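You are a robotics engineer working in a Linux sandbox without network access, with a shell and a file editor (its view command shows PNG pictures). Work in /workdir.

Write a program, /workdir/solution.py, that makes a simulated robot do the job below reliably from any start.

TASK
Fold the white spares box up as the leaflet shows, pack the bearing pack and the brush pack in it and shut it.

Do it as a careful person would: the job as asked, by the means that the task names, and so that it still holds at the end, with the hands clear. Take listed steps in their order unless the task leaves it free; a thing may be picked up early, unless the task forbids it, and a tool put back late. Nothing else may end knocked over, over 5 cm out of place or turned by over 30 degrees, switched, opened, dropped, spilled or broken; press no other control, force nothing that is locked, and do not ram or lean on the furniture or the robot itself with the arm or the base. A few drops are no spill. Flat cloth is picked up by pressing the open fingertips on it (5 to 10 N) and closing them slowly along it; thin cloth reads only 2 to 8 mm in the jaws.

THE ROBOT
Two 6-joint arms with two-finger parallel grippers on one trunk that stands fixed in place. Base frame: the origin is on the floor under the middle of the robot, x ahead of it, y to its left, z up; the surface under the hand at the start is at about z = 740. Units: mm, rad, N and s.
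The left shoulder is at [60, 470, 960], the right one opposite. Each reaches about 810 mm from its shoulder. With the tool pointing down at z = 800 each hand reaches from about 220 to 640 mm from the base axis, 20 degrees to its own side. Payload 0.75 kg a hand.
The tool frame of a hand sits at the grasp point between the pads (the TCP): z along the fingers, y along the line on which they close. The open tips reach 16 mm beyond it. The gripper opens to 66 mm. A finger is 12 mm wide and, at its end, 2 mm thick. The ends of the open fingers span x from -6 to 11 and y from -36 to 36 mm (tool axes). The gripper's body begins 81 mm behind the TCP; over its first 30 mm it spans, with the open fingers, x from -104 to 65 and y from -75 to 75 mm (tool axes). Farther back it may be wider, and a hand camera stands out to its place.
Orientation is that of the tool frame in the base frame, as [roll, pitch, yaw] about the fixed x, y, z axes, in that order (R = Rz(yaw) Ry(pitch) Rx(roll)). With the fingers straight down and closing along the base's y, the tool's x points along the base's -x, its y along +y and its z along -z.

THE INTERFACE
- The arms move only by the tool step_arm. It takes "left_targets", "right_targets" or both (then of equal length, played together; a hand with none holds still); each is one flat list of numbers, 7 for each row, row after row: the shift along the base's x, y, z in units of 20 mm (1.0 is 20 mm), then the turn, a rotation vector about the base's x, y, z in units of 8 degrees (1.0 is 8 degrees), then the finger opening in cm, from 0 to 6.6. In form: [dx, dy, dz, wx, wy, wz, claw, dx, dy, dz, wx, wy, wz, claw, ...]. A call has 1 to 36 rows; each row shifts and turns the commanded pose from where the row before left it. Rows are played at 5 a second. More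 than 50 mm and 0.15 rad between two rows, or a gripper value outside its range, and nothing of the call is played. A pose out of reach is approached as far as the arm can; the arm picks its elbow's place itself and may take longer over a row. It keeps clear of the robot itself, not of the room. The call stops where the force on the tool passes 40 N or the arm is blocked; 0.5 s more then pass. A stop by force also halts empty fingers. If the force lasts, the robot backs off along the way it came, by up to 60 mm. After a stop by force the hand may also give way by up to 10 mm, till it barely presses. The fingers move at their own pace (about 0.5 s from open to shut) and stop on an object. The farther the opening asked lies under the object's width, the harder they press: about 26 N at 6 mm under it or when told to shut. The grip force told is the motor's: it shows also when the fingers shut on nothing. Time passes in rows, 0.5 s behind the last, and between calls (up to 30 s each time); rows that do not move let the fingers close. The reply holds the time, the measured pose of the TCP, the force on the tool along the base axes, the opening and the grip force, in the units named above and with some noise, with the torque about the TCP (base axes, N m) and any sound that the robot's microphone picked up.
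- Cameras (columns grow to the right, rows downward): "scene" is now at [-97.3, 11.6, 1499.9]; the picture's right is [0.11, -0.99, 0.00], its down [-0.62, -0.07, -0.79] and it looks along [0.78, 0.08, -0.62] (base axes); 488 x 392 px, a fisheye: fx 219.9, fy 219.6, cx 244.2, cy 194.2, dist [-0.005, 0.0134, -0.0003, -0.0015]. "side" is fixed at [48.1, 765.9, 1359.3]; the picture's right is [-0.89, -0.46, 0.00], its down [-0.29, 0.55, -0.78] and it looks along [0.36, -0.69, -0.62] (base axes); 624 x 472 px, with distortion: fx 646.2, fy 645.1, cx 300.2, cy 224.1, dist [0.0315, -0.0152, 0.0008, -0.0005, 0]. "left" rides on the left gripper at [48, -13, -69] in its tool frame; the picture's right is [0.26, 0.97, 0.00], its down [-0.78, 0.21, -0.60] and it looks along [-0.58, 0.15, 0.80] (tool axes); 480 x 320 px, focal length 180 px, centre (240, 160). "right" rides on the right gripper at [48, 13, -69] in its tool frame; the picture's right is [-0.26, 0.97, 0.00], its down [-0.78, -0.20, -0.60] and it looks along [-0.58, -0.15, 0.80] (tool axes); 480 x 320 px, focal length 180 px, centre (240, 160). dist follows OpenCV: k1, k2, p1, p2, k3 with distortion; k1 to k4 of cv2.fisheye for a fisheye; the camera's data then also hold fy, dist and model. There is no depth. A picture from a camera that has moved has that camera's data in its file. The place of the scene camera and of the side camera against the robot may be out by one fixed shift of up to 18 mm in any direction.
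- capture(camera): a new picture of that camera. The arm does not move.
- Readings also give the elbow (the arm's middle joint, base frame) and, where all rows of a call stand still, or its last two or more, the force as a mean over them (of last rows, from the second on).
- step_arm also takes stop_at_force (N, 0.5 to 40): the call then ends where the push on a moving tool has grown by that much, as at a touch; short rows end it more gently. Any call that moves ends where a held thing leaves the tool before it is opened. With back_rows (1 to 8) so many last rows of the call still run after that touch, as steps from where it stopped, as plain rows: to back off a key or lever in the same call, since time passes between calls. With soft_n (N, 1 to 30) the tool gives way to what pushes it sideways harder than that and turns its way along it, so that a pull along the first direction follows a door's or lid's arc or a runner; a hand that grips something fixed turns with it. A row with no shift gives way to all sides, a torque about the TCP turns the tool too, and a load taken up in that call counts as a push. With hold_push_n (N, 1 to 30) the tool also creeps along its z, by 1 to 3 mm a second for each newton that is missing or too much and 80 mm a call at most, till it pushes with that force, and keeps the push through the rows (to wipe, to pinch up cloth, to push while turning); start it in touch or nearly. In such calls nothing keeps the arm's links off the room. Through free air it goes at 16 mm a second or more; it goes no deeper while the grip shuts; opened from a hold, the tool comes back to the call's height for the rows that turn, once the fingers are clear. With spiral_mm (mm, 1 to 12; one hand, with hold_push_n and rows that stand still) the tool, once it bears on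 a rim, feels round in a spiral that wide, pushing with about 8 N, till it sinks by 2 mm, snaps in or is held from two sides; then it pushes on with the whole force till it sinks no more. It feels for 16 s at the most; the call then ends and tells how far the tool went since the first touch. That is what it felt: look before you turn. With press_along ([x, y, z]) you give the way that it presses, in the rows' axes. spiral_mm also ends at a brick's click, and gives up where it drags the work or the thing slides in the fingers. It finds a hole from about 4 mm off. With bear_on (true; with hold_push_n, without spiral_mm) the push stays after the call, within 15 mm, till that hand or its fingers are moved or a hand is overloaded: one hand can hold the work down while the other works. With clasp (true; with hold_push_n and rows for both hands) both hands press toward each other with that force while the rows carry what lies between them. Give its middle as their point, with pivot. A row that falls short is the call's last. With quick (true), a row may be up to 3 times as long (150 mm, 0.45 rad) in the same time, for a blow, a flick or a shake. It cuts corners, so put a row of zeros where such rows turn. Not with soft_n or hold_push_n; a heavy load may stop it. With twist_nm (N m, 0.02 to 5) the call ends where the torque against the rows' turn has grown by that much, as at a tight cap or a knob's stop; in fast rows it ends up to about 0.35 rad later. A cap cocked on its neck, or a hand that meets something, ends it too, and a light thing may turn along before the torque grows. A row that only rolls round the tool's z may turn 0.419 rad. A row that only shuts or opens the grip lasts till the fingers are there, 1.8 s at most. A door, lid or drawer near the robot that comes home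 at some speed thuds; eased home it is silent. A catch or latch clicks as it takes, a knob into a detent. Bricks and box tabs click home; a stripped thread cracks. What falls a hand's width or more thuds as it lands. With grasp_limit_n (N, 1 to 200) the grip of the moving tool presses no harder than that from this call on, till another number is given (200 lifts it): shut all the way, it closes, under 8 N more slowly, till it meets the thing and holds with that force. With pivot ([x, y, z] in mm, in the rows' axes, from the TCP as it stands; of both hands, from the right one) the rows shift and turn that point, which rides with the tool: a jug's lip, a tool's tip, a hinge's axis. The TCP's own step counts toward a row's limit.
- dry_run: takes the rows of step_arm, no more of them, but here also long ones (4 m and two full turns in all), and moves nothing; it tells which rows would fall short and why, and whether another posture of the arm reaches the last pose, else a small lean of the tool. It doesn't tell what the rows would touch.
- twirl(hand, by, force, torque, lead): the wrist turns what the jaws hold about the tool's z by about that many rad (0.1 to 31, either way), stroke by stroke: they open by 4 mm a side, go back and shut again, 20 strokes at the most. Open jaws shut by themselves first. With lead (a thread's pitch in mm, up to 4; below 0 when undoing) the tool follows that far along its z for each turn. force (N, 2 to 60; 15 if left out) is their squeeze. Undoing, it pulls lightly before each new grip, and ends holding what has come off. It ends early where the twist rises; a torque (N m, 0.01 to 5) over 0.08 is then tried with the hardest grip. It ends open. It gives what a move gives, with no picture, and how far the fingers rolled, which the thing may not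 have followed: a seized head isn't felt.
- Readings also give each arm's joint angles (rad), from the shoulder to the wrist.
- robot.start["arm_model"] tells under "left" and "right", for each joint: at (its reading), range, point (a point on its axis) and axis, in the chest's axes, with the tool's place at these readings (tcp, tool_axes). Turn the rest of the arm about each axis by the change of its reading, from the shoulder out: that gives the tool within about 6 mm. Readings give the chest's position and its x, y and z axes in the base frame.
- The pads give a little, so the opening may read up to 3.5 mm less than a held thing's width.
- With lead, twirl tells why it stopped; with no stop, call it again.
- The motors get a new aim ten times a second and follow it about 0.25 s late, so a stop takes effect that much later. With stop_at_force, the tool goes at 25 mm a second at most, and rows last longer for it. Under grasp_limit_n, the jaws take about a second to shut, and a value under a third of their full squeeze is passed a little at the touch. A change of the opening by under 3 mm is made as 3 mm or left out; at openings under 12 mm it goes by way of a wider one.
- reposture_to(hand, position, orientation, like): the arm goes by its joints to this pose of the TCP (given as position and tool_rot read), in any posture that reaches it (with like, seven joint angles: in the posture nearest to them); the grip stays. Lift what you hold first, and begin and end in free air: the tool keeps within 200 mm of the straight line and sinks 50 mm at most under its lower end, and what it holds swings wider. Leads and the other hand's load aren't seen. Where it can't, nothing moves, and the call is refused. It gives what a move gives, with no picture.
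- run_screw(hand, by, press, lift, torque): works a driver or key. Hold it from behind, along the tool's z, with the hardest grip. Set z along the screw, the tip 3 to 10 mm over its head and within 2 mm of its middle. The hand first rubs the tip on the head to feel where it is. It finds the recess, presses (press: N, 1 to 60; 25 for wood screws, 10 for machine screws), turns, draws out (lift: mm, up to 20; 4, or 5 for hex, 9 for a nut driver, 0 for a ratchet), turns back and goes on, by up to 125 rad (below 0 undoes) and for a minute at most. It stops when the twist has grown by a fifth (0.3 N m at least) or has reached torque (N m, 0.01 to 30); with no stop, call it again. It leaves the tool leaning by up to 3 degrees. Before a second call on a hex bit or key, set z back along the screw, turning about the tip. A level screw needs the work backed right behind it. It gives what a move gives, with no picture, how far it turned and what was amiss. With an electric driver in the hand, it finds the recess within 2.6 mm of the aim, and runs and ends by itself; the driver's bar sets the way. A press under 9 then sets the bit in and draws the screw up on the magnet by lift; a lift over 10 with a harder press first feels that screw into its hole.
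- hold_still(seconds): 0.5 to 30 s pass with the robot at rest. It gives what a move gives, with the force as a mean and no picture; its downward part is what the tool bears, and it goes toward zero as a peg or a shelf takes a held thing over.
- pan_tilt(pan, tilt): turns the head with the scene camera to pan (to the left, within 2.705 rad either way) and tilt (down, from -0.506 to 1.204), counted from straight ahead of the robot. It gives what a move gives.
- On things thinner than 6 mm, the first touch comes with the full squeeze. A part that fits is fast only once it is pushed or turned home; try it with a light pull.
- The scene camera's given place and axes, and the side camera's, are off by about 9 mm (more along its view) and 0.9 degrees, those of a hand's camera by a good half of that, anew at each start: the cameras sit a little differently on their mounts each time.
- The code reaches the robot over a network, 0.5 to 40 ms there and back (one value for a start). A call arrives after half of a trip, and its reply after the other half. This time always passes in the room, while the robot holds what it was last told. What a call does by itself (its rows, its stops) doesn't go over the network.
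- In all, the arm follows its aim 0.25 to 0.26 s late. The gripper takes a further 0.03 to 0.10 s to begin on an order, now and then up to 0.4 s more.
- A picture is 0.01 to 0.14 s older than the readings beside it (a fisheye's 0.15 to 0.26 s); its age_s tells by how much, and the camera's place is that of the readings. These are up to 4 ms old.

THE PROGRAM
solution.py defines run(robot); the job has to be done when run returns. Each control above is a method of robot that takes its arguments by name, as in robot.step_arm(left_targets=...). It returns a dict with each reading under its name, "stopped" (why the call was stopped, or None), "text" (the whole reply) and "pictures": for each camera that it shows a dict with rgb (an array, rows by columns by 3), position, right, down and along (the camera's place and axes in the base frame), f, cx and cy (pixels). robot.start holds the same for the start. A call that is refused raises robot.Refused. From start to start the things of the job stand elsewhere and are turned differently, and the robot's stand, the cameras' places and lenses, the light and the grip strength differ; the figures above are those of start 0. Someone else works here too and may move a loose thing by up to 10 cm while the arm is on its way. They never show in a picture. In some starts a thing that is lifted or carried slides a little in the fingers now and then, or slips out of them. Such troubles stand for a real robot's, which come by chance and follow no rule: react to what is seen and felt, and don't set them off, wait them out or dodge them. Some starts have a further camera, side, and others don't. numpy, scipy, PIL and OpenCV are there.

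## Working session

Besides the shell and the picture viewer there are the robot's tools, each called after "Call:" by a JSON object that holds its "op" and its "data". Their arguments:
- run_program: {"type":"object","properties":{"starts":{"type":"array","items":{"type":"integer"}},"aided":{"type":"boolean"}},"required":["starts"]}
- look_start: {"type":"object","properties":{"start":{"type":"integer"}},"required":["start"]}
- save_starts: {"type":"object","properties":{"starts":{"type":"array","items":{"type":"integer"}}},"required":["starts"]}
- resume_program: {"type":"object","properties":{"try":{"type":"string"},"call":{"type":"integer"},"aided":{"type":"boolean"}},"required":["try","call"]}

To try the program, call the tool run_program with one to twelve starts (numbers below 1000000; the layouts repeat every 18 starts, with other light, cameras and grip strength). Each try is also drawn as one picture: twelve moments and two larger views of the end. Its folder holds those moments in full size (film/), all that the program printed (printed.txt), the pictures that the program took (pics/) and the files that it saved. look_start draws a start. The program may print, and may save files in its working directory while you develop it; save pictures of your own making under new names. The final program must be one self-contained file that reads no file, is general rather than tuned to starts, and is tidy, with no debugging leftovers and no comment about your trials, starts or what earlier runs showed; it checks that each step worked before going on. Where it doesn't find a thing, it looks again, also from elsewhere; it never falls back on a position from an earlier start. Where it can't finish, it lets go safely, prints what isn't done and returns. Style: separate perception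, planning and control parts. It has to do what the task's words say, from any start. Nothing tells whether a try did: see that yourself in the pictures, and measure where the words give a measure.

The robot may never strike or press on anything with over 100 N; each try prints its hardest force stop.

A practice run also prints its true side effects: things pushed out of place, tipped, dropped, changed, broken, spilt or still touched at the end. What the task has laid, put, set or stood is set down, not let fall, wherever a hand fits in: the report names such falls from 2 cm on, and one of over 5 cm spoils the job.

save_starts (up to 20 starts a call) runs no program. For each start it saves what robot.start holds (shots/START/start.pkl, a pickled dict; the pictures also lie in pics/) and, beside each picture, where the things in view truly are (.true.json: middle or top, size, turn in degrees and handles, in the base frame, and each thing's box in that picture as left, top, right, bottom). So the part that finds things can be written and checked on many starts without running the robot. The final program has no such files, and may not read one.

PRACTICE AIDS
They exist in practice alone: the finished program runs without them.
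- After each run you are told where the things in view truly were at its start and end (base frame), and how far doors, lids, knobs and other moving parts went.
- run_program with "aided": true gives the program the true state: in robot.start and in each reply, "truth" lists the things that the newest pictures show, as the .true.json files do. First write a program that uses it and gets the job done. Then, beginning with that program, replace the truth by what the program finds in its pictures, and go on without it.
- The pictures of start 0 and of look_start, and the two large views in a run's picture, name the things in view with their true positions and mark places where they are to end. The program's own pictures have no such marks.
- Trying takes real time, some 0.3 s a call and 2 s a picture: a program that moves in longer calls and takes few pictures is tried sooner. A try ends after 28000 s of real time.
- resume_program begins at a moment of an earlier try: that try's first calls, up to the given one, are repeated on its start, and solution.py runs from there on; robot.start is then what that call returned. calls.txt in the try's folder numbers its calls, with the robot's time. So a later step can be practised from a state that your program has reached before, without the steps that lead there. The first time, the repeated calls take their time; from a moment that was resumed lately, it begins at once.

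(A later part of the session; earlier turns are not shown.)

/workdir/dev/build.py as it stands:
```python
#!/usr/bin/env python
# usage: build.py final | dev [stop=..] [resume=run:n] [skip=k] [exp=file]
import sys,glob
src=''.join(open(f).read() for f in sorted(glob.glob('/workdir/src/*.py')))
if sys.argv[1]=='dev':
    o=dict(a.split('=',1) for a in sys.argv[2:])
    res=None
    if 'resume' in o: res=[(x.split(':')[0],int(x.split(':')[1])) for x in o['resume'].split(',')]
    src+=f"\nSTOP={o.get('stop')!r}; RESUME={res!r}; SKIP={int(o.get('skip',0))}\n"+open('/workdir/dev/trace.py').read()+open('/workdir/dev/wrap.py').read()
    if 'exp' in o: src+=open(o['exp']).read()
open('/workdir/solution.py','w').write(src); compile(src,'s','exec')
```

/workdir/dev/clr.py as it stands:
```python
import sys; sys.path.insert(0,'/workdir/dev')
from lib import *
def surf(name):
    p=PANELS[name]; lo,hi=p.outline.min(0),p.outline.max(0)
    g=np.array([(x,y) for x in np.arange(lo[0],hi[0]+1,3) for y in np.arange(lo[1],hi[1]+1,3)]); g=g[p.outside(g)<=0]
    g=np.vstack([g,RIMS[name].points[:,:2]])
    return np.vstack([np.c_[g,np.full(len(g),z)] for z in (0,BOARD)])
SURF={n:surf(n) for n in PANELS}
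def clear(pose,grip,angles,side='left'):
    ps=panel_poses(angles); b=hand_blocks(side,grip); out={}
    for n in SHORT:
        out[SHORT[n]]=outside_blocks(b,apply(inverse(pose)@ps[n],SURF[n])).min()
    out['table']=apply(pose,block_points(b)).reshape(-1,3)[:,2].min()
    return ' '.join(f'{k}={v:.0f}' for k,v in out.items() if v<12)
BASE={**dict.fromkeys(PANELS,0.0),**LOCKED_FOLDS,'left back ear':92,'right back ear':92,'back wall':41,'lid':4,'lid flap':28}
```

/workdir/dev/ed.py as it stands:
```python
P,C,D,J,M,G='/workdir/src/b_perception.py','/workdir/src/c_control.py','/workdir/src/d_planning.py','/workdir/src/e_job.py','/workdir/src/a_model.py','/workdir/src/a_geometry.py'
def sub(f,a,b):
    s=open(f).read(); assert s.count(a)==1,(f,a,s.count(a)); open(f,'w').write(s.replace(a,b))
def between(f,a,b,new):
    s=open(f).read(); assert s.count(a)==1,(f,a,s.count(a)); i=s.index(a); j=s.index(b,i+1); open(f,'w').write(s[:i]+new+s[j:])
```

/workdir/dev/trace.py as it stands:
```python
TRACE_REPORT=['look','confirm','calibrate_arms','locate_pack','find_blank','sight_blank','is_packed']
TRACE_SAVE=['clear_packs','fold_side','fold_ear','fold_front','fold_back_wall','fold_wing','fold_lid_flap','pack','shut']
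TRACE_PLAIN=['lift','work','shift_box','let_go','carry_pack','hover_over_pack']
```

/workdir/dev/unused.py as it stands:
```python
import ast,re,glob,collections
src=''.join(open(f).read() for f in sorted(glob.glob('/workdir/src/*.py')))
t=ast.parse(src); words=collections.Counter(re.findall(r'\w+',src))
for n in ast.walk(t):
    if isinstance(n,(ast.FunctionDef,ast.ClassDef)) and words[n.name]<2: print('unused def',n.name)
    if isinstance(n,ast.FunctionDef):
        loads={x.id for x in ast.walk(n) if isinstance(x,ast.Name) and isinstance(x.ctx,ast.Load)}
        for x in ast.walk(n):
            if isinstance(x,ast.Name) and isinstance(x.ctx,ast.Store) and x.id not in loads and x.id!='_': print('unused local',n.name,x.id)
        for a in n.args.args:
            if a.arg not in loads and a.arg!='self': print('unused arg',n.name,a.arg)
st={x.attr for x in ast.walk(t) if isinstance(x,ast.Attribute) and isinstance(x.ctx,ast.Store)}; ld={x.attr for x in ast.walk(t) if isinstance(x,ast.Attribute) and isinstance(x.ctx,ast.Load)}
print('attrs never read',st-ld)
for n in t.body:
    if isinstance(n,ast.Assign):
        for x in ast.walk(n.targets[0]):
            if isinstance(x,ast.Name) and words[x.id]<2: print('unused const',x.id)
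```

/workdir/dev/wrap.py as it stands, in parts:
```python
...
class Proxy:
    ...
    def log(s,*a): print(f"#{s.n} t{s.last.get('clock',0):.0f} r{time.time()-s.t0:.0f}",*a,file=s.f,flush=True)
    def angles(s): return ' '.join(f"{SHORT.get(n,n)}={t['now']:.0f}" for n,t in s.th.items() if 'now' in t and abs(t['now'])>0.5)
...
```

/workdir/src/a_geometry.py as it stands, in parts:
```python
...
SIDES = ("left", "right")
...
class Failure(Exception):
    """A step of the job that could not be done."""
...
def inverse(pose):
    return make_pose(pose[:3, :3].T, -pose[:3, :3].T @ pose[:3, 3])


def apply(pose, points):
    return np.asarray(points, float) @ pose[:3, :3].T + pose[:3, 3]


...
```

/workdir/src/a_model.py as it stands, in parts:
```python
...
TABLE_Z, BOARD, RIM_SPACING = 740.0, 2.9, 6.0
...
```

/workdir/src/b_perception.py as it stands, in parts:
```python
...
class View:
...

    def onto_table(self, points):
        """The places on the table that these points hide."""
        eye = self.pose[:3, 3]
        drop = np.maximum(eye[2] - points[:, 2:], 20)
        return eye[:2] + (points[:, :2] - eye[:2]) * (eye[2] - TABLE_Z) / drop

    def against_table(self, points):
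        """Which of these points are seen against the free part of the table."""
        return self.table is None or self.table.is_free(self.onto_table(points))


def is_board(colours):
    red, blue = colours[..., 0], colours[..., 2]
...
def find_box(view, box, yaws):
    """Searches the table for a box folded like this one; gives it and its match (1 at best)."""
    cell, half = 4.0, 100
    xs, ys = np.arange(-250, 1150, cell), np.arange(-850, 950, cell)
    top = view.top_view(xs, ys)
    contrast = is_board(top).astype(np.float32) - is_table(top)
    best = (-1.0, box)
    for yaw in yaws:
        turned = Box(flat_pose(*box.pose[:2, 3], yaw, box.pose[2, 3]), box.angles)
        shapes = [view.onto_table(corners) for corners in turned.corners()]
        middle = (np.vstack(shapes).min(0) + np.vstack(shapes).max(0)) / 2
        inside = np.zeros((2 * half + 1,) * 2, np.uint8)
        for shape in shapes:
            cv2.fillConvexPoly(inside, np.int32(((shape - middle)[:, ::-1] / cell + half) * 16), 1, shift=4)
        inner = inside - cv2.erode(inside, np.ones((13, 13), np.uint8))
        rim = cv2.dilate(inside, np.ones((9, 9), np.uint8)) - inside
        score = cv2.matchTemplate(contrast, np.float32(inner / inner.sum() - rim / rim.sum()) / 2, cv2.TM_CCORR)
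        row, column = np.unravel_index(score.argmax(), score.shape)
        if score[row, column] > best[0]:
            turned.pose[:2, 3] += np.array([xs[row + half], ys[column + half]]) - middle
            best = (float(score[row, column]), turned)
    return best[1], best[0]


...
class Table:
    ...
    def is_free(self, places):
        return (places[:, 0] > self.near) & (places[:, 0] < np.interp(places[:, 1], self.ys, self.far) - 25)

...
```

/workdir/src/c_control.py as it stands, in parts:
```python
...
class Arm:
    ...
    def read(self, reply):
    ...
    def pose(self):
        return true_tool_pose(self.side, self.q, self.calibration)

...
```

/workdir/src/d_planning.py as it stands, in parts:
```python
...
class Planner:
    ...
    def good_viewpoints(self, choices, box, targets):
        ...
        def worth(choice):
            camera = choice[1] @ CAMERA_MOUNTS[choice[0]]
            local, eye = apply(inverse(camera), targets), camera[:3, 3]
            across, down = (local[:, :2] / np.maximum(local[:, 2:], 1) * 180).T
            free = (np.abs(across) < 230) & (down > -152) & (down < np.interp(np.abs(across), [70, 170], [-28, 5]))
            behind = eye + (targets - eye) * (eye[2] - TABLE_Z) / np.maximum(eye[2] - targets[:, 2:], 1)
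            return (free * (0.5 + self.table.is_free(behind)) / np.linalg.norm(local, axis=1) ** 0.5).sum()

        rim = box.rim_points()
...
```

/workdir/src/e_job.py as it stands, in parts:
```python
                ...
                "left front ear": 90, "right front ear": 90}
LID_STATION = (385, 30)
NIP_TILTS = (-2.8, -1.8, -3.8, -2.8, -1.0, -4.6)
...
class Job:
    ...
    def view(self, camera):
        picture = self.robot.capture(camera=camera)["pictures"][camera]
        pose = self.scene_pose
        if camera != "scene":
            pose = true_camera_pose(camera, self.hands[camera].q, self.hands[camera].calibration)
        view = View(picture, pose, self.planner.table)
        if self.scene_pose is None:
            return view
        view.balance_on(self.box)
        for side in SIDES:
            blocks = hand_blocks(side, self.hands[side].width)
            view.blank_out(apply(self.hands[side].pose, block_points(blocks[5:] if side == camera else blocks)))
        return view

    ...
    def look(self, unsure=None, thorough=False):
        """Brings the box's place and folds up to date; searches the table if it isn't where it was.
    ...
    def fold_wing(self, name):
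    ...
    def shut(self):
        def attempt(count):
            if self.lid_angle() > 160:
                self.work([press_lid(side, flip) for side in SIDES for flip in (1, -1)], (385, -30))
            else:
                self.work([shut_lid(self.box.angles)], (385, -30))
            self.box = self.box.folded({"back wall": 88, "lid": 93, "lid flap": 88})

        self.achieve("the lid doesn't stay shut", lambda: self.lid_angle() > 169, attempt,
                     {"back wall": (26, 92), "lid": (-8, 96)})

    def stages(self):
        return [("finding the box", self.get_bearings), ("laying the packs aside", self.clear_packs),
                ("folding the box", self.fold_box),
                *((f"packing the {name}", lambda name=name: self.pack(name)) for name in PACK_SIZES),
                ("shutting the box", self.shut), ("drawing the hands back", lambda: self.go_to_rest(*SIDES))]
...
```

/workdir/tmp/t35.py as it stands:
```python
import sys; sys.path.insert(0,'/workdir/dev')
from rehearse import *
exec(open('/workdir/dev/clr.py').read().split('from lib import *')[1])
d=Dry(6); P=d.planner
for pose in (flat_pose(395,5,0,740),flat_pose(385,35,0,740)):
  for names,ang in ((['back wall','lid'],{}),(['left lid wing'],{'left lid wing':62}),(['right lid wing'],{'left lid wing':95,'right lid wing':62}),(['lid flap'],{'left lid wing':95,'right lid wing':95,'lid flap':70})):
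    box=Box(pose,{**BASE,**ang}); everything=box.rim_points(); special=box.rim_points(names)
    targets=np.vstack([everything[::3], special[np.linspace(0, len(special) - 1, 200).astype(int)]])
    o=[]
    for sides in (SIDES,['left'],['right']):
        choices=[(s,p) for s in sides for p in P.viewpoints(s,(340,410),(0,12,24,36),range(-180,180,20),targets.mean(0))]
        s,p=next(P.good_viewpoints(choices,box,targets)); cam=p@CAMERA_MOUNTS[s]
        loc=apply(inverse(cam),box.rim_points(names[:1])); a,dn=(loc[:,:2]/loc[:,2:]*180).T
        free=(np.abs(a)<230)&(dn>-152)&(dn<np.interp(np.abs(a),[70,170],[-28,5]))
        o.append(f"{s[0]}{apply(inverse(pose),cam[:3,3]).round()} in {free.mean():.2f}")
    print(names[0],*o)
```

```bash
cd /workdir && python - <<'E'
import sys; sys.path.insert(0,'/workdir/dev')
from ed import *
sub(P,'''    def onto_table(self, points):
        """The places on the table that these points hide."""
        eye = self.pose[:3, 3]
        drop = np.maximum(eye[2] - points[:, 2:], 20)
        return eye[:2] + (points[:, :2] - eye[:2]) * (eye[2] - TABLE_Z) / drop

''','')
sub(P,'''self.table.is_free(self.onto_table(points))


''','''self.table.is_free(onto_table(self.pose, points))


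def onto_table(camera, points):
    """The places on the table that these points hide from a camera in this pose."""
    eye = camera[:3, 3]
    return eye[:2] + (points[:, :2] - eye[:2]) * (eye[2] - TABLE_Z) / np.maximum(eye[2] - points[:, 2:], 20)


''')
s=open(P).read(); open(P,'w').write(s.replace('view.onto_table(corners)','onto_table(view.pose, corners)'))
sub(D,'''            local, eye = apply(inverse(camera), targets), camera[:3, 3]
''','''            local, backed = apply(inverse(camera), targets), self.table.is_free(onto_table(camera, targets))
''')
sub(D,'''            behind = eye + (targets - eye) * (eye[2] - TABLE_Z) / np.maximum(eye[2] - targets[:, 2:], 1)
            return (free * (0.5 + self.table.is_free(behind)) / np.linalg.norm(local, axis=1) ** 0.5).sum()
''','''            return (free * (0.5 + backed) / np.linalg.norm(local, axis=1) ** 0.5).sum()
''')
sub(J,'''                     {"back wall": (26, 92), "lid": (-8, 96)})
''','''                     {"back wall": (26, 92), "lid": (-8, 96)})
        for name in WINGS:
            self.look({name: (-21, 96)})
            if self.box.angles[name] < 45:
                raise Failure(f"the {name} sticks out")
''')
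sub(J,'''        for side in SIDES:
            self.fold_wing(f"{side} lid wing")
''','''        for name in WINGS:
            self.fold_wing(name)
''')
sub(J,'''LID_STATION = (385, 30)''','''WINGS, LID_STATION = ("left lid wing", "right lid wing"), (385, 30)''')
E
awk 'length>120' src/*.py; python tmp/t35.py | head -4; python dev/build.py dev resume=068_start167:580 skip=5
```

```text
back wall l[-177.  259.  286.] in 1.00 l[-177.  259.  286.] in 1.00 r[ -6. -54. 441.] in 1.00
left lid wing l[-185.  289.  303.] in 1.00 l[-185.  289.  303.] in 1.00 r[-161.  -33.  361.] in 1.00
right lid wing l[ 50. 130. 411.] in 1.00 l[ 50. 130. 411.] in 1.00 r[ 20. -72. 449.] in 1.00
lid flap l[-77. 248. 398.] in 0.85 l[-77. 248. 398.] in 0.85 r[ -2.  -3. 416.] in 0.87
```

Call:
{"op": "resume_program", "data": {"try": "runs/068_start167", "call": 580, "aided": true}}

```text
start 167: the program ran to its end; ended at 1406 s after 62 calls; force stops 0; side effects: none; picture: runs/069_start167/film.png
truly, at the start (base frame, mm): white spares box middle [464.0, 157.0, 741.0], turned 9.0 degrees; bearing pack middle [294.0, -107.0, 748.0], turned -16.0 degrees; white spares box inside top [463.0, 158.0, 743.0], turned 9.0 degrees; brush pack middle [549.0, -115.0, 748.0], turned -26.0 degrees; white spares box inner wall middle [492.0, -12.0, 741.0], turned to 0.0 degrees (shut 90.0, open 0.0); white spares box left front ear middle [374.0, 33.0, 741.0], turned to -0.0 degrees (shut 90.0, open 0.0); white spares box wall top middle [487.0, 18.0, 741.0], turned to 0.0 degrees (shut 90.0, open 0.0); white spares box left side middle [356.0, 139.0, 741.0], turned to 0.0 degrees (shut 90.0, open 0.0); white spares box front wall middle [482.0, 49.0, 741.0], turned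 to -0.0 degrees (shut 90.0, open 0.0); white spares box left back ear middle [339.0, 245.0, 741.0], turned to 0.0 degrees (shut 90.0, open 0.0); white spares box back wall middle [446.0, 265.0, 741.0], turned to -0.0 degrees (shut 90.0, open 0.0); white spares box left lid wing middle [331.0, 354.0, 741.0], turned to 0.0 degrees (shut 90.0, open 0.0); white spares box right front ear middle [589.0, 69.0, 741.0], turned to -0.0 degrees (shut 90.0, open 0.0); white spares box lid middle [429.0, 367.0, 741.0], turned to 0.0 degrees (shut 90.0, open 0.0); white spares box right side middle [571.0, 175.0, 741.0], turned to 0.0 degrees (shut 90.0, open 0.0); white spares box right back ear middle [554.0, 281.0, 741.0], turned to 0.0 degrees (shut 90.0, open 0.0)
truly, at the end (base frame, mm): white spares box middle [392.0, -37.0, 741.0], turned -1.0 degrees; bearing pack middle [393.0, -58.0, 751.0], turned 1.0 degrees; white spares box inside top [392.0, -36.0, 743.0], turned -1.0 degrees; brush pack middle [392.0, -11.0, 751.0], turned -2.0 degrees; white spares box wall top middle [391.0, -116.0, 797.0], turned to 74.8 degrees (shut 90.0, open 0.0); white spares box left front ear middle [339.0, -115.0, 769.0], turned to 89.6 degrees (shut 90.0, open 0.0); white spares box front wall middle [391.0, -119.0, 769.0], turned to 89.7 degrees (shut 90.0, open 0.0); white spares box lid flap middle [391.0, -109.0, 781.0], turned to 92.9 degrees (shut 90.0, open 0.0); white spares box inner wall middle [391.0, -112.0, 771.0], turned to 104.2 degrees (shut 90.0, open 0.0); white spares box right front ear middle [444.0, -116.0, 769.0], turned to 89.6 degrees (shut 90.0, open 0.0); white spares box left lid wing middle [294.0, -35.0, 805.0], turned to -14.3 degrees (shut 90.0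, open 0.0); white spares box lid middle [392.0, -33.0, 800.0], turned to 87.0 degrees (shut 90.0, open 0.0); white spares box left side middle [310.0, -37.0, 769.0], turned to 89.2 degrees (shut 90.0, open 0.0); white spares box left back ear middle [340.0, 41.0, 769.0], turned to 90.0 degrees (shut 90.0, open 0.0); white spares box back wall middle [393.0, 44.0, 769.0], turned to 90.4 degrees (shut 90.0, open 0.0)
truly, parts that move: white spares box inner wall turns from 90 (shut) to 0 (open) degrees: 0 at the start, 0 to 134 on the way, 104.2 at the end; white spares box left front ear turns from 90 (shut) to 0 (open) degrees: -0 at the start, -20.8 to 149.8 on the way, 89.6 at the end; white spares box wall top turns from 90 (shut) to 0 (open) degrees: 0 at the start, 0 to 91.6 on the way, 74.8 at the end; white spares box left side turns from 90 (shut) to 0 (open) degrees: 0 at the start, 0 to 143.7 on the way, 89.2 at the end; white spares box front wall turns from 90 (shut) to 0 (open) degrees: -0 at the start, -0.2 to 90.5 on the way, 89.7 at the end; white spares box left back ear turns from 90 (shut) to 0 (open) degrees: 0 at the start, -20.8 to 152.2 on the way, 90 at the end; white spares box back wall turns from 90 (shut) to 0 (open) degrees: -0 at the start, -1.9 to 91 on the way, 90.4 at the end; white spares box left lid wing turns from 90 (shut) to 0 (open) degrees: 0 at the start, -18.5 to 104.4 on the way, -14.3 at the end
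Not done: shutting the box, drawing the hands back (the left lid wing sticks out).
```

```bash
cd /workdir && cat > tmp/lk.sh <<'E'
#!/bin/bash
# lk.sh run from
grep -E "CHECKPOINT (fold_[bwl]|pack|shut)|FAIL|>> look|!!" /workdir/runs/$1/log.txt | sed -E 's/ r[0-9]+ +/ /; s/ (L|R|LF|RF|LB|RB|F|T|I)=-?[0-9]+(\/-?[0-9]+)?//g; s/\([-0-9.,]+\)//; s/ +/ /g; s/; the commanded.*//' | awk -v a=${2:-0} '{n=substr($1,2)+0; if (n>a) print}' | cut -c1-150
E
chmod +x tmp/lk.sh; tmp/lk.sh 069_start167
```

```text
#581 t1224 CHECKPOINT shut call 581
#592 t1255 FAIL in work : the left hand met something
#604 t1284 >> look cpu21.8 err [-3.2 0.3 -0.1 -0.1] B=43/47 D=32/29 K=68/68 LW=103/45 RW=91/92
#609 t1316 >> look cpu11.3 err [-2.1 -0.3 -0.1 0.1] B=44/47 D=31/29 K=67/68 LW=102/45 RW=92/92
#634 t1384 >> look cpu3.3 err [-4.4 -1.2 -0.1 0.6] B=85/90 D=98/87 K=88/93 LW=102/-14 RW=92/92
#638 t1400 >> look cpu0.8 err [-2.1 -0.5 -0.1 0.1] B=88/90 D=90/87 K=88/93 LW=-14/-14 RW=92/92
#638 t1400 FAIL in shut : the left lid wing sticks out
```

```bash
cd /workdir && cat dev/reh.sh && bash dev/reh.sh 2>&1 | tail -20; python dev/unused.py; awk 'length>120 {print FILENAME": "FNR}' src/*.py; wc -l src/*.py
```

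```text
#!/bin/bash
cd /workdir; for i in "0 1 2" "3 4 5" "6 7 8" "9 10 11" "12 13 14" "15 16 17"; do OMP_NUM_THREADS=1 python dev/rehearse.py $i > "tmp/reh_${i%% *}.txt" 2>&1 & done; wait; for i in 0 3 6 9 12 15; do cat tmp/reh_$i.txt; done | grep -v '^ *$' | sed -E 's/,740.0//g; s/\.0//g' | cut -c1-330
8 (402,132,-1.3) near 240 right -544 far 604 The box is folded, packed and shut.
sim 1018s cpu 5s be(0, 1)(320,-370,0) br(0, 1)(460,-370,0) [I^>385,-45,0] [RB>400,30,0] [F>385,10,0] [bearing >385,-30,0] be(0, 1)(385,-46,742.9,-0) br(8, 1)(385,9,742.9,-0)
9 (375,45,-5.5) near 228 right -548 far 620 The box is folded, packed and shut.
sim 1028s cpu 5s be(0, 1)(320,-370,0) br(0, 1)(460,-370,0) [L^>400,85,-6] [I^>385,-45,0] [RB>400,30,0] [F>385,10,0] [bearing >385,-30,0] be(0, 1)(385,-46,742.9,0) br(8, 1)(385,9,742.9,0)
10 (417,134,-23) near 240 right -552 far 656 The box is folded, packed and shut.
sim 1047s cpu 6s be(0, 1)(320,-370,0) br(0, 1)(460,-370,0) [L>445,175,-23] [R^>400,85,0] [I^>385,-45,0] [RB>400,30,0] [F>385,10,0] [bearing >385,-30,0] be(0, 1)(385,-46,742.9,-0) br(8, 1)(385,9,742.9,-0)
11 (442,63,-8.4) near 228 right -552 far 616 The box is folded, packed and shut.
sim 1022s cpu 5s be(0, -1)(320,-370,0) br(0, 1)(460,-370,0) [R^>400,85,0] [I^>385,-45,0] [RB>400,30,0] [F>385,10,0] [bearing >385,-30,0] be(0, 1)(385,-46,742.9,0) br(8, 1)(385,9,742.9,0)
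12 (424,135,26.6) near 236 right -556 far 624 The box is folded, packed and shut.
sim 1033s cpu 6s br(0, 1)(320,-370,0) be(0, 1)(460,-370,0) [L>430,40,27] [I^>385,-45,0] [RB>400,30,0] [F>385,10,0] [bearing >385,-30,0] be(0, 1)(385,-46,742.9,-0) br(0, 1)(385,9,742.9,-0)
13 (391,78,-28.3) near 244 right -544 far 608 The box is folded, packed and shut.
sim 1049s cpu 6s be(0, 1)(320,-370,0) br(8, 1)(460,-370,0) [L>445,175,-28] [R^>400,85,0] [I^>385,-45,0] [RB>400,30,0] [F>385,10,0] [bearing >385,-30,0] be(0, 1)(385,-46,742.9,-0) br(8, 1)(385,9,742.9,-0)
14 (452,123,-3.7) near 240 right -552 far 668 The box is folded, packed and shut.
sim 1024s cpu 5s be(0, 1)(320,-370,0) br(0, 1)(460,-370,0) [R^>400,85,0] [I^>385,-45,0] [RB>400,30,0] [F>385,10,0] [bearing >385,-30,0] be(0, 1)(385,-46,742.9,-0) br(8, 1)(385,9,742.9,-0)
15 (443,40,-16.2) near 244 right -548 far 632 The box is folded, packed and shut.
sim 1058s cpu 6s be(0, 1)(320,-370,0) br(0, 1)(460,-370,0) [L^>400,85,-16] [L>445,160,-16] [R^>400,85,0] [I^>385,-45,0] [RB>400,30,0] [F>385,10,0] [bearing >385,-30,0] be(0, 1)(385,-46,742.9,-0) br(8, 1)(385,9,742.9,-0)
16 (426,77,8.4) near 240 right -560 far 576 The box is folded, packed and shut.
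sim 1017s cpu 5s be(0, 1)(320,-370,0) br(0, 1)(460,-370,0) [I^>385,-45,0] [RB>400,30,0] [F>385,10,0] [bearing >385,-30,0] be(0, 1)(385,-46,742.9,-0) br(8, 1)(385,9,742.9,-0)
17 (420,94,-3.5) near 292 right -552 far 652 The box is folded, packed and shut.
sim 998s cpu 5s be(0, 1)(362,-370,0) br(8, 1)(502,-370,0) [I^>385,-45,0] [RB>400,30,0] [F>400,-5,0] [bearing >385,-30,0] be(0, 1)(385,-46,742.9,0) br(8, 1)(385,9,742.9,0)
unused def __getitem__
unused arg attempt count
unused arg attempt count
unused arg attempt count
unused arg attempt count
unused arg attempt count
unused arg attempt count
attrs never read set()
  143 src/a_geometry.py
  146 src/a_model.py
  394 src/b_perception.py
  219 src/c_control.py
  573 src/d_planning.py
  539 src/e_job.py
 2014 total
```

```bash
cd /workdir && cat src/e_job.py
```

```text
# ------------------------------------------------------------------------------------------------
# The job: looking, acting and checking, step by step
# ------------------------------------------------------------------------------------------------

HEAD_PAN, HEAD_TILT = 0.15, 0.85
# For each look at the flat blank: the distance, the tool's lean, swing and roll, and the spot on the blank.
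CALIBRATION_LOOKS = ((350, 5, 0, 60, 30), (260, 12, 0, 50, 60), (220, 30, 20, -60, -60), (220, 30, -20, -10, 100),
                     (210, 5, 15, 40, -100), (210, 35, 0, 80, 0), (190, 10, -15, 10, -80))
PACK_PLACES = {"bearing pack": -16.0, "brush pack": 39.0}
LOCKED_FOLDS = {"front wall": 90, "wall top": 87, "inner wall": 92, "left side": 90, "right side": 89,
                "left front ear": 90, "right front ear": 90}
WINGS, LID_STATION = ("left lid wing", "right lid wing"), (385, 30)
NIP_TILTS = (-2.8, -1.8, -3.8, -2.8, -1.0, -4.6)
TRIES = 6


class Job:
    def __init__(self, robot):
        self.robot = robot
        self.hands = Hands(robot)
        self.planner = Planner(self.hands)
        self.box = None
        self.locked = {}
        self.trail = 3.0
        self.scene_pose = None

    # Moving

    def play(self, move, frame):
        """Plays a move, given in this frame; where sliding jaws lose what they touch, it is taken up again."""
        paths = {side: [point.placed(frame) for point in path] for side, path in move.paths.items()}
        options = {"grasp_limit_n": move.squeeze} if move.squeeze else None
        for _ in range(TRIES):
            if self.hands.move(move.free, options, **paths):
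                return
            if not (move.sliding and self.hands.lost_hold):
                break
        if not move.hard:
            raise Failure("a move was stopped")

    def perform(self, moves, frame=None):
        """Plays a manoeuvre, given in this frame or else in the box's, and checks it move by move."""
        for move in moves:
            if move.when and not move.when(self.hands):
                continue
            self.play(move, self.box.pose if frame is None else frame)
            for side in move.paths:
                arm = self.hands[side]
                if move.exact:
                    arm.settle_aim(0.8)
                    self.hands.close_in(side)
                if move.lag and arm.lag > move.lag:
                    raise Failure(f"the {side} hand met something")
                if move.width and not move.width[0] <= arm.width <= move.width[1]:
                    raise Failure(f"the {side} hand doesn't hold what it should")
                if move.trim:
                    arm.trim_push()
                if move.confirm:
                    self.confirm(side)
            if move.wait:
                self.hands.wait(move.wait)

    def go_to_rest(self, *sides):
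        for side in sorted(sides, key=lambda side: -tip_of(self.hands[side].target)[2]):
            if np.linalg.norm(step_between(self.hands[side].target, RESTS[side].pose)) > 3:
                self.perform(rest(side), np.eye(4))

    def draw_back(self, side):
        """Opens the jaws where they hold something, and takes the hand to its rest by the first way that is free."""
        arm = self.hands[side]
        if tip_of(arm.pose)[2] < TABLE_Z + 230:
            opening = 66 if arm.width > 6 else arm.width + 16 if arm.width > 0.5 else 0
            self.hands.move(False, **{side: Waypoint(grip=opening, rows=3)})
            arm.restart()
            along, home = arm.pose[:3, 2], unit((SHOULDERS[side] - arm.pose[:3, 3]) * [1, 1, 0])
            for way in (unit(Z - along) * 100, -along * 80, Z * 70, Z * 40 + home * 60):
                point = shifted(Waypoint(arm.pose), way)
                if arm.joints_for(point.pose, arm.q) is not None and self.hands.move(**{side: point}):
                    break
        self.go_to_rest(side)

    def let_go(self):
        """Takes the pressure off and draws the hands back, the upper one first."""
        self.hands.move(False, **{side: Waypoint(push=np.zeros(3), rows=2) for side in SIDES})
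        for side in 2 * sorted(SIDES, key=lambda side: -tip_of(self.hands[side].pose)[2]):
            with contextlib.suppress(Failure):
                self.draw_back(side)

    def try_to(self, action):
        """Runs an action; where it fails, lets go and gives the reason."""
        try:
            action()
        except Failure as failure:
            self.let_go()
            return failure
        return None

    # Looking

    def view(self, camera):
        picture = self.robot.capture(camera=camera)["pictures"][camera]
        pose = self.scene_pose
        if camera != "scene":
            pose = true_camera_pose(camera, self.hands[camera].q, self.hands[camera].calibration)
        view = View(picture, pose, self.planner.table)
        if self.scene_pose is None:
            return view
        view.balance_on(self.box)
        for side in SIDES:
            blocks = hand_blocks(side, self.hands[side].width)
            view.blank_out(apply(self.hands[side].pose, block_points(blocks[5:] if side == camera else blocks)))
        return view

    def view_from(self, choices, targets):
        """A view of the targets from the best of these (side, tool pose) that a hand gets to, and that hand."""
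        for side, pose in itertools.islice(self.planner.good_viewpoints(choices, self.box, targets), 0, 15, 5):
            self.go_to_rest(other(side))
            moves = [by(side, Waypoint(pose, 66, by_joints=True), free=True)]
            if self.try_to(lambda: self.perform(moves, np.eye(4))) is None:
                return self.view(side), side
        raise Failure("no hand gets a view of the box")

    def find_blank(self):
        """Looks for the flat blank with the head, turning it further if need be."""
        start = Box(flat_pose(420, 100, 0, TABLE_Z))
        for pan in (HEAD_PAN, HEAD_PAN + 0.5, HEAD_PAN - 0.5):
            self.robot.pan_tilt(pan=pan, tilt=HEAD_TILT)
            view = self.view("scene")
            self.box, match = find_box(view, start, np.radians(np.arange(-180, 180, 4)))
            if match > 0.45:
                self.planner.table = Table(view, self.box)
                return
        raise Failure("the flat box isn't to be seen")

    def sight_blank(self, side, look, first, doubt):
        """Shows the blank to a hand's camera; gives the sighting, or None if the blank doesn't fit."""
        distance, lean, swing, roll, spot = look
        sign = 1 if side == "left" else -1
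        foci = [apply(self.box.pose, (x, spot + 40 * sign + y, 0))
                for x in (-90, -40, 10) for y in range(-160, 161, 40)]
        choices = [(side, pose) for focus in foci
                   for pose in self.planner.viewpoints(side, [distance], [lean], [roll * sign], focus, swing * sign)]
        try:
            view, box = self.view_from(choices, self.box.rim_points())[0], self.box
        except Failure:
            return None
        if first:
            box = find_box(view, box, yaw_of(box.pose) + np.radians(np.arange(-15, 16, 3)))[0]
        fit = Fit([view], box, 1e-3, {}, 14 if first else 8)
        if not fit.good(doubt):
            return None
        return side, self.hands[side].q.copy(), inverse(box.pose) @ view.pose, fit.camera_information()

    def calibrate_arms(self, doubt):
        """Learns where the hands truly are from looks at the flat blank; tells if it lay still."""
        self.find_blank()
        before, sightings = self.box.pose, []
        for side in SIDES:
            for look in CALIBRATION_LOOKS:
                sighting = self.sight_blank(side, look, all(seen[0] != side for seen in sightings), doubt)
                if sighting:
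                    sightings.append(sighting)
                    pose, calibrations, misses = calibrate(
                        sightings, self.box.pose, {name: self.hands[name].calibration for name in SIDES})
                    self.box = Box(pose)
                    for name in SIDES:
                        self.hands[name].calibration = calibrations[name]
            self.go_to_rest(side)
        known = self.box
        self.find_blank()
        moved = np.linalg.norm(step_between(before, self.box.pose) * [1, 1, 1, 100, 100, 100]) > 12
        if moved or any(sum(seen[0] == side for seen in sightings) < 4 for side in SIDES) or misses.max() > 12:
            return False
        view = self.view("scene")
        view.pose = nudged(view.pose, np.r_[known.pose[:3, 3] - self.box.pose[:3, 3], 0, 0, 0])
        self.box = known
        Fit([view], known, 1e-3, {}, 6)
        self.scene_pose = view.pose
        view.balance_on(known)
        self.planner.table = Table(view, known)
        return True

    def get_bearings(self):
        self.hands.move(**{side: RESTS[side].changed(grip=66) for side in SIDES})
        if not any(self.calibrate_arms(doubt) for doubt in (0.4, 0.55, 0.7)):
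            raise Failure("the hands' cameras can't make out the flat box")

    def close_view(self, names, sides=SIDES, distance=250):
        """A view of the box from one of these hands, with the named panels well in it, and that hand."""
        everything = self.box.rim_points()
        special = self.box.rim_points(names) if names else everything
        targets = np.vstack([everything[::3], special[np.linspace(0, len(special) - 1, 200).astype(int)]])
        choices = [(side, pose) for side in sides for pose in self.planner.viewpoints(
            side, (distance, distance + 70), (0, 12, 24, 36), range(-180, 180, 20), targets.mean(0))]
        return self.view_from(choices, targets)

    def fit_box(self, views, unsure, place_spread):
        """Fits the box to the views; unsure gives a range for each fold that may lie anywhere in it.

        Gives the fit, and how clearly the least clear of those folds is seen.
        """
        spreads = {**dict.fromkeys(self.loose_folds(), 2.5), **dict.fromkeys(unsure, 4.0)}
        box, lead = self.box, np.inf
        for _ in range(2):
            box = before = Box(Fit(views, box, place_spread, spreads, 0.4 * len(views)).box.pose, box.angles)
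            if unsure:
                angles, lead = best_folds(views, box, unsure)
                box = box.folded(angles)
            if all(abs(box.angles[name] - before.angles[name]) < 10 for name in unsure):
                break
        return Fit(views, box, 4, spreads, 0.4 * len(views)), lead

    def loose_folds(self):
        return [name for name, angle in self.box.angles.items() if angle and name not in self.locked]

    def look(self, unsure=None, thorough=False):
        """Brings the box's place and folds up to date; searches the table if it isn't where it was.

        Folds of the raised lid are hard to tell from one side, so both hands look at them, and from farther off.
        """
        unsure = {name: limits for name, limits in (unsure or {}).items() if name not in self.locked}
        raised = bool(unsure) and 17 < self.lid_angle() < 120
        distance = 340 if raised else 250
        for attempt in range(3):
            if attempt:
                self.go_to_rest(*SIDES)
                view = self.view("scene")
                self.box = find_box(view, self.box, yaw_of(self.box.pose) + np.radians(np.arange(-48, 49, 4)))[0]
                self.box = Box(self.fit_box([view], unsure, 8)[0].box.pose, self.box.angles)
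            view, side = self.close_view(list(unsure), SIDES, distance + 40 * attempt)
            fit, lead = self.fit_box([view], unsure, 12)
            if fit.agreeing > fit.opposing and (thorough or raised or lead < 20 or not fit.good()):
                self.box = Box(fit.box.pose, self.box.angles)
                fit, lead = self.fit_box([view, self.close_view(list(unsure), [other(side)], distance)[0]], unsure, 5)
            if fit.good(0.4 + 0.15 * attempt):
                self.box = fit.box
                return
        raise Failure("the box can't be made out")

    def confirm(self, side):
        """Checks from a hovering hand that the box is still in its place, and corrects that place."""
        view, spreads = self.view(side), dict.fromkeys(self.loose_folds(), 1.5)
        camera, allowed = view.pose, 30 if self.hands[other(side)].push.any() else 15
        for place_spread in (2.5, 6):
            view.pose = camera
            fit = Fit([view], self.box, place_spread, spreads, 0.7)
            if fit.good() or place_spread < 6 and fit.opposing <= max(allowed, 1.5 * fit.agreeing):
                break
        else:
            raise Failure("the box isn't where it was")
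        if fit.good() and self.hands[side].grip > 20:
            spot = np.r_[tip_of(self.hands[side].pose)[:2], TABLE_Z]
            self.box = Box(fit.seen_from(view, camera, spot), self.box.angles)

    def locate_pack(self, name):
        """A pack's rough pose, from the head or else from the right hand flown over the table."""
        table = self.planner.table
        bounds = (table.near - 60, table.right - 20), (760, 450)
        self.go_to_rest(*SIDES)
        pose = find_pack(self.view("scene"), name, *bounds, 3.0)
        for y in (-300, -150, 0):
            if pose is None:
                self.perform([by("right", aim((360, y, 980), slanted(X, 12), X, grip=66, by_joints=True), free=True)],
                             np.eye(4))
                pose = find_pack(self.view("right"), name, *bounds, 2.0)
        if pose is None:
            raise Failure(f"the {name} isn't to be seen")
        return pose

    # Placing the box

    def raised_sides(self):
        """The x of each side wall that stands up."""
        return [PANELS[name].hinge[0] for name in ("left side", "right side") if self.box.angles[name] > 70]

    def shift_box(self, goal):
        """Carries the box toward a pose, or drags it and learns how far it trails the fingertips."""
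        spots, manoeuvre = [(x, y) for x in self.raised_sides() for y in (0, 35, -35)], carry_box
        way = unit(goal[:3, 3] - self.box.pose[:3, 3] + 1e-3 * X)
        if not spots:
            spots, manoeuvre = [(0, 40), (0, -40), (-40, 60), (40, 60), (-40, -60), (40, -60)], slide_blank
            goal = nudged(goal, np.r_[self.trail * way, 0, 0, 0])
        for share in (1, 0.5):
            motion = nudged(np.eye(4), share * step_between(np.eye(4), inverse(self.box.pose) @ goal))
            moves = self.planner.choose((manoeuvre(side, spot, flip, motion) for spot in spots
                                         for side in SIDES for flip in (1, -1)), self.box.pose, 3)
            if moves:
                break
        else:
            raise Failure("the box is out of reach")
        self.go_to_rest(other(next(iter(moves[0].paths))))
        failure = self.try_to(lambda: self.perform(moves))
        expected = self.box.pose if failure else self.box.pose @ motion
        self.box = Box(expected, self.box.angles)
        self.look()
        if manoeuvre is slide_blank and not failure:
            self.trail = np.clip((expected[:3, 3] - self.box.pose[:3, 3]) @ way, 0, 20)

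    def place_for(self, variants, wish, needs=()):
        """Brings the box to where one of the manoeuvres is possible, and gives that one."""
        for _ in range(TRIES):
            moves = self.planner.stands_well(self.box, needs) and self.planner.choose(variants, self.box.pose)
            if moves:
                return moves
            yaw_deg = np.degrees(yaw_of(self.box.pose))
            goal = None if self.raised_sides() else self.planner.station(variants, self.box, wish, needs, [yaw_deg])
            if goal is None:
                goal = self.planner.station(variants, self.box, wish, needs, [0, 10, -10, 20, -20, 30, -30])
            if goal is None:
                raise Failure("there is no place on the table where the hands can do it")
            self.try_to(self.clear_packs)
            self.shift_box(goal)
        raise Failure("the box doesn't get to its place")

    def work(self, variants, wish, needs=()):
        moves = self.place_for(variants, wish, needs)
        self.go_to_rest(other(next(iter(moves[0].paths))))
        self.perform(moves)

    def achieve(self, what, done, attempt, unsure):
        """Repeats an attempt till a look shows that it has worked."""
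        trouble = "it didn't stay"
        for count in range(TRIES):
            if done():
                return
            trouble = self.try_to(lambda: attempt(count)) or trouble
            self.look(unsure)
            if unsure and not done():
                self.look(unsure, thorough=True)
        if not done():
            raise Failure(f"{what}: {trouble}")

    # The steps

    def lift(self, name, wish, top_deg=45, least_deg=12):
        flap = FLAPS[name]
        edge = flap.place(15 - flap.depth, 0)[:2]

        def attempt(count):
            top = top_deg - self.box.angles[name] / 2
            self.work([lift_flap(flap, flip, NIP_TILTS[count], top) for flip in self.flips(flap)], wish, [edge])
            self.box = self.box.folded({name: top_deg / 2})

        self.achieve(f"the {name} doesn't lift", lambda: self.box.angles[name] > least_deg, attempt, {name: (0, 51)})

    @staticmethod
    def flips(flap):
        return (-1, 1) if flap.inward[0] < 0 else (1, -1)

    def set_crease(self, name, wanted_deg, slack_deg, limit_deg, variants, wish):
        """Bends a panel by one of variants(angle); each time as much farther as it has stayed short, up to a limit."""
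        top = wanted_deg / CREASE_KEEPS

        def attempt(count):
            nonlocal top
            short = wanted_deg - self.box.angles[name]
            if short < 20:
                top = min(top + (short - 3) / CREASE_KEEPS, limit_deg)
            self.work(variants(top), wish)
            ears = {ear: -7 for ear, panel in PANELS.items() if panel.parent == name}
            self.box = self.box.folded({name: wanted_deg, **ears})

        self.achieve(f"the {name} doesn't stay up", lambda: self.box.angles[name] > wanted_deg - slack_deg,
                     attempt, {name: (0, 111)})

    def fold_side(self, name):
        def variants(top_deg):
            return [fold_flap(FLAPS[name], flip, self.box.angles[name], top_deg) for flip in self.flips(FLAPS[name])]

        self.lift(name, (400, 85))
        self.set_crease(name, 86, 10, 150, variants, (400, 85))

    def fold_ear(self, name, wish, wanted_deg):
        def attempt(count):
            flips = (1, -1) if "front" in name else (-1, 1)
            top = wanted_deg / CREASE_KEEPS + 4 * count
            self.work([turn_ear(name, flip, self.box.angles[name], top) for flip in flips], wish)
            self.box = self.box.folded({name: wanted_deg})

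        self.achieve(f"the {name} doesn't stay in", lambda: self.box.angles[name] > wanted_deg - 8,
                     attempt, {name: (-51, 111)})

    def fold_front(self):
        def attempt(count):
            self.hands.clicked = False
            try:
                self.work([close_front(self.box.angles)], (400, 25))
            finally:
                if self.hands.clicked:
                    self.locked = LOCKED_FOLDS
                    self.box = self.box.folded(LOCKED_FOLDS)

        self.achieve("the front wall doesn't lock", lambda: self.locked, attempt,
                     {"front wall": (0, 92), "inner wall": (8, 112)})

    def fold_back_wall(self):
        def attempt(count):
            self.work([raise_back_wall(self.box.angles)], LID_STATION)
            self.box = self.box.folded({"back wall": 41, "lid": 4, "lid flap": 28})

        self.lift("lid flap", (392, -130), 52, 18)
        self.achieve("the back wall doesn't come up", lambda: self.box.angles["back wall"] > 30,
                     attempt, {"back wall": (0, 66), "lid": (-9, 45)})

    def fold_wing(self, name):
        def attempt(count):
            self.work([turn_wing(name, self.box.angles, flip, slant_deg)
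                       for slant_deg in (22, 15) for flip in (-1, 1)], LID_STATION)
            self.box = self.box.folded({name: 62})

        def variants(top_deg):
            return [crimp_wing(name, self.box.angles, flip, top_deg) for flip in (-1, 1)]

        self.achieve(f"the {name} doesn't come up", lambda: self.box.angles[name] > 52, attempt, {name: (0, 76)})
        self.set_crease(name, 95, 6, 168, variants, LID_STATION)

    def fold_lid_flap(self):
        def variants(top_deg):
            return [turn_lid_flap(self.box.angles, lean_deg, top_deg) for lean_deg in (20, 10)]

        self.set_crease("lid flap", 70, 8, 125, variants, LID_STATION)

    def fold_box(self):
        for side in SIDES:
            self.fold_side(f"{side} side")
        self.lift("inner wall", (400, -30), 52, 20)
        for side in SIDES:
            self.fold_ear(f"{side} front ear", (400, -30), 89)
        for side in SIDES:
            self.fold_ear(f"{side} back ear", (400, 30), 92)
        self.fold_front()
        self.fold_back_wall()
        for name in WINGS:
            self.fold_wing(name)
        self.fold_lid_flap()

    def carry_pack(self, name, pose, goals, height):
        """Follows a pack with the right hand's camera till it lies under the hand, then moves it to a goal."""
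        for _ in range(TRIES):
            hold, goal = self.planner.pack_hold(name, pose, goals, height)
            self.perform(hover_over(pose, hold), np.eye(4))
            seen = find_pack(self.view("right"), name, pose[:2, 3] - 170, pose[:2, 3] + 170, 1.0, pose[2, 3])
            if seen is None:
                raise Failure(f"the {name} isn't where it was")
            step, pose = step_between(pose, turned_like(seen, pose)), turned_like(seen, pose)
            if np.linalg.norm(step[:3]) < 14 and abs(step[5]) < 0.2:
                try:
                    return self.perform(move_pack(name, pose, goal, hold, height), np.eye(4))
                except Failure:
                    self.put_back(name, pose, hold, height)
                    raise
        raise Failure(f"the {name} doesn't lie still")

    def put_back(self, name, pose, hold, height):
        """Sets a pack that is still in the jaws down where it came from."""
        arm, (least, most) = self.hands["right"], holding(name)
        if arm.grip < least < arm.width < most:
            up = shifted(Waypoint(arm.pose), max(TABLE_Z + height + 7 - tip_of(arm.pose)[2], 0) * Z)
            self.perform(set_pack(name, [up], pose, hold, height), np.eye(4))

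    def clear_packs(self):
        """Lays the packs aside where they would be in the way of the folding."""
        table = self.planner.table
        if self.box.angles["back wall"] > 17:
            return
        aside = max(table.right + 80, -370)
        places = [flat_pose(x, aside, yaw, TABLE_Z)
                  for x in np.arange(max(table.near + 70, 320), 610, 35) for yaw in (0, -0.4, 0.4)]
        for _ in range(2 * TRIES):
            poses = {name: self.locate_pack(name) for name in PACK_SIZES}
            waiting = [name for name in poses if poses[name][1, 3] > aside + 45]
            if not waiting:
                return
            name = min(waiting, key=lambda name: poses[name][0, 3])
            pose, (second,) = poses.pop(name), poses.values()
            free = [place for place in places if np.linalg.norm(place[:2, 3] - second[:2, 3]) > 120]
            self.try_to(lambda: self.carry_pack(name, pose, free, LOW_CARRY))
        raise Failure("the packs can't be laid aside")

    def is_packed(self, name):
        """Whether a pack lies on the box's floor; where it is at the box, a hand looks closer."""
        pose, middle = self.locate_pack(name), self.box.pose[:2, 3]
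        if np.linalg.norm(pose[:2, 3] - middle) < 130:
            closer = find_pack(self.close_view(["floor"])[0], name, middle - 130, middle + 130, 1.5, TABLE_Z + BOARD)
            pose = pose if closer is None else closer
        corners = apply(inverse(self.box.pose) @ pose, cuboid_corners(PACK_SIZES[name]))
        return np.abs(corners[:, :2]).max() < 70

    def pack(self, name):
        def attempt(count):
            farthest = flat_pose(0, max(PACK_PLACES.values()), 0, BOARD)
            self.place_for([hover_over(farthest, hold) + set_pack(name, [], farthest, hold, HIGH_CARRY)
                            for hold in itertools.product((0, 8), (1, -1))], (385, -30))
            pose = self.locate_pack(name)
            goal = self.box.pose @ flat_pose(0, PACK_PLACES[name], 0, BOARD)
            self.carry_pack(name, pose, [goal], HIGH_CARRY)

        self.achieve(f"the {name} doesn't get into the box", lambda: self.is_packed(name), attempt, {})

    def lid_angle(self):
        return self.box.angles["back wall"] + self.box.angles["lid"]

    def shut(self):
        def attempt(count):
            if self.lid_angle() > 160:
                self.work([press_lid(side, flip) for side in SIDES for flip in (1, -1)], (385, -30))
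            else:
                self.work([shut_lid(self.box.angles)], (385, -30))
            self.box = self.box.folded({"back wall": 88, "lid": 93, "lid flap": 88})

        self.achieve("the lid doesn't stay shut", lambda: self.lid_angle() > 169, attempt,
                     {"back wall": (26, 92), "lid": (-8, 96)})
        for name in WINGS:
            self.look({name: (-21, 96)})
            if self.box.angles[name] < 45:
                raise Failure(f"the {name} sticks out")

    def stages(self):
        return [("finding the box", self.get_bearings), ("laying the packs aside", self.clear_packs),
                ("folding the box", self.fold_box),
                *((f"packing the {name}", lambda name=name: self.pack(name)) for name in PACK_SIZES),
                ("shutting the box", self.shut), ("drawing the hands back", lambda: self.go_to_rest(*SIDES))]

    def do_all(self):
        stages = self.stages()
        for index, (_, stage) in enumerate(stages):
            try:
                stage()
            except (Failure, self.robot.Refused) as failure:
                print(f"Not done: {', '.join(name for name, _ in stages[index:])} ({failure}).")
                self.let_go()
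                return
        print("The box is folded, packed and shut.")


def run(robot):
    Job(robot).do_all()
```

```bash
cd /workdir && python dev/build.py dev && cat tmp/lk.sh && cat dev/build.py | head -60
```

```text
#!/bin/bash
# lk.sh run from
grep -E "CHECKPOINT (fold_[bwl]|pack|shut)|FAIL|>> look|!!" /workdir/runs/$1/log.txt | sed -E 's/ r[0-9]+ +/ /; s/ (L|R|LF|RF|LB|RB|F|T|I)=-?[0-9]+(\/-?[0-9]+)?//g; s/\([-0-9.,]+\)//; s/ +/ /g; s/; the commanded.*//' | awk -v a=${2:-0} '{n=substr($1,2)+0; if (n>a) print}' | cut -c1-150
#!/usr/bin/env python
# usage: build.py final | dev [stop=..] [resume=run:n] [skip=k] [exp=file]
import sys,glob
src=''.join(open(f).read() for f in sorted(glob.glob('/workdir/src/*.py')))
if sys.argv[1]=='dev':
    o=dict(a.split('=',1) for a in sys.argv[2:])
    res=None
    if 'resume' in o: res=[(x.split(':')[0],int(x.split(':')[1])) for x in o['resume'].split(',')]
    src+=f"\nSTOP={o.get('stop')!r}; RESUME={res!r}; SKIP={int(o.get('skip',0))}\n"+open('/workdir/dev/trace.py').read()+open('/workdir/dev/wrap.py').read()
    if 'exp' in o: src+=open(o['exp']).read()
open('/workdir/solution.py','w').write(src); compile(src,'s','exec')
```

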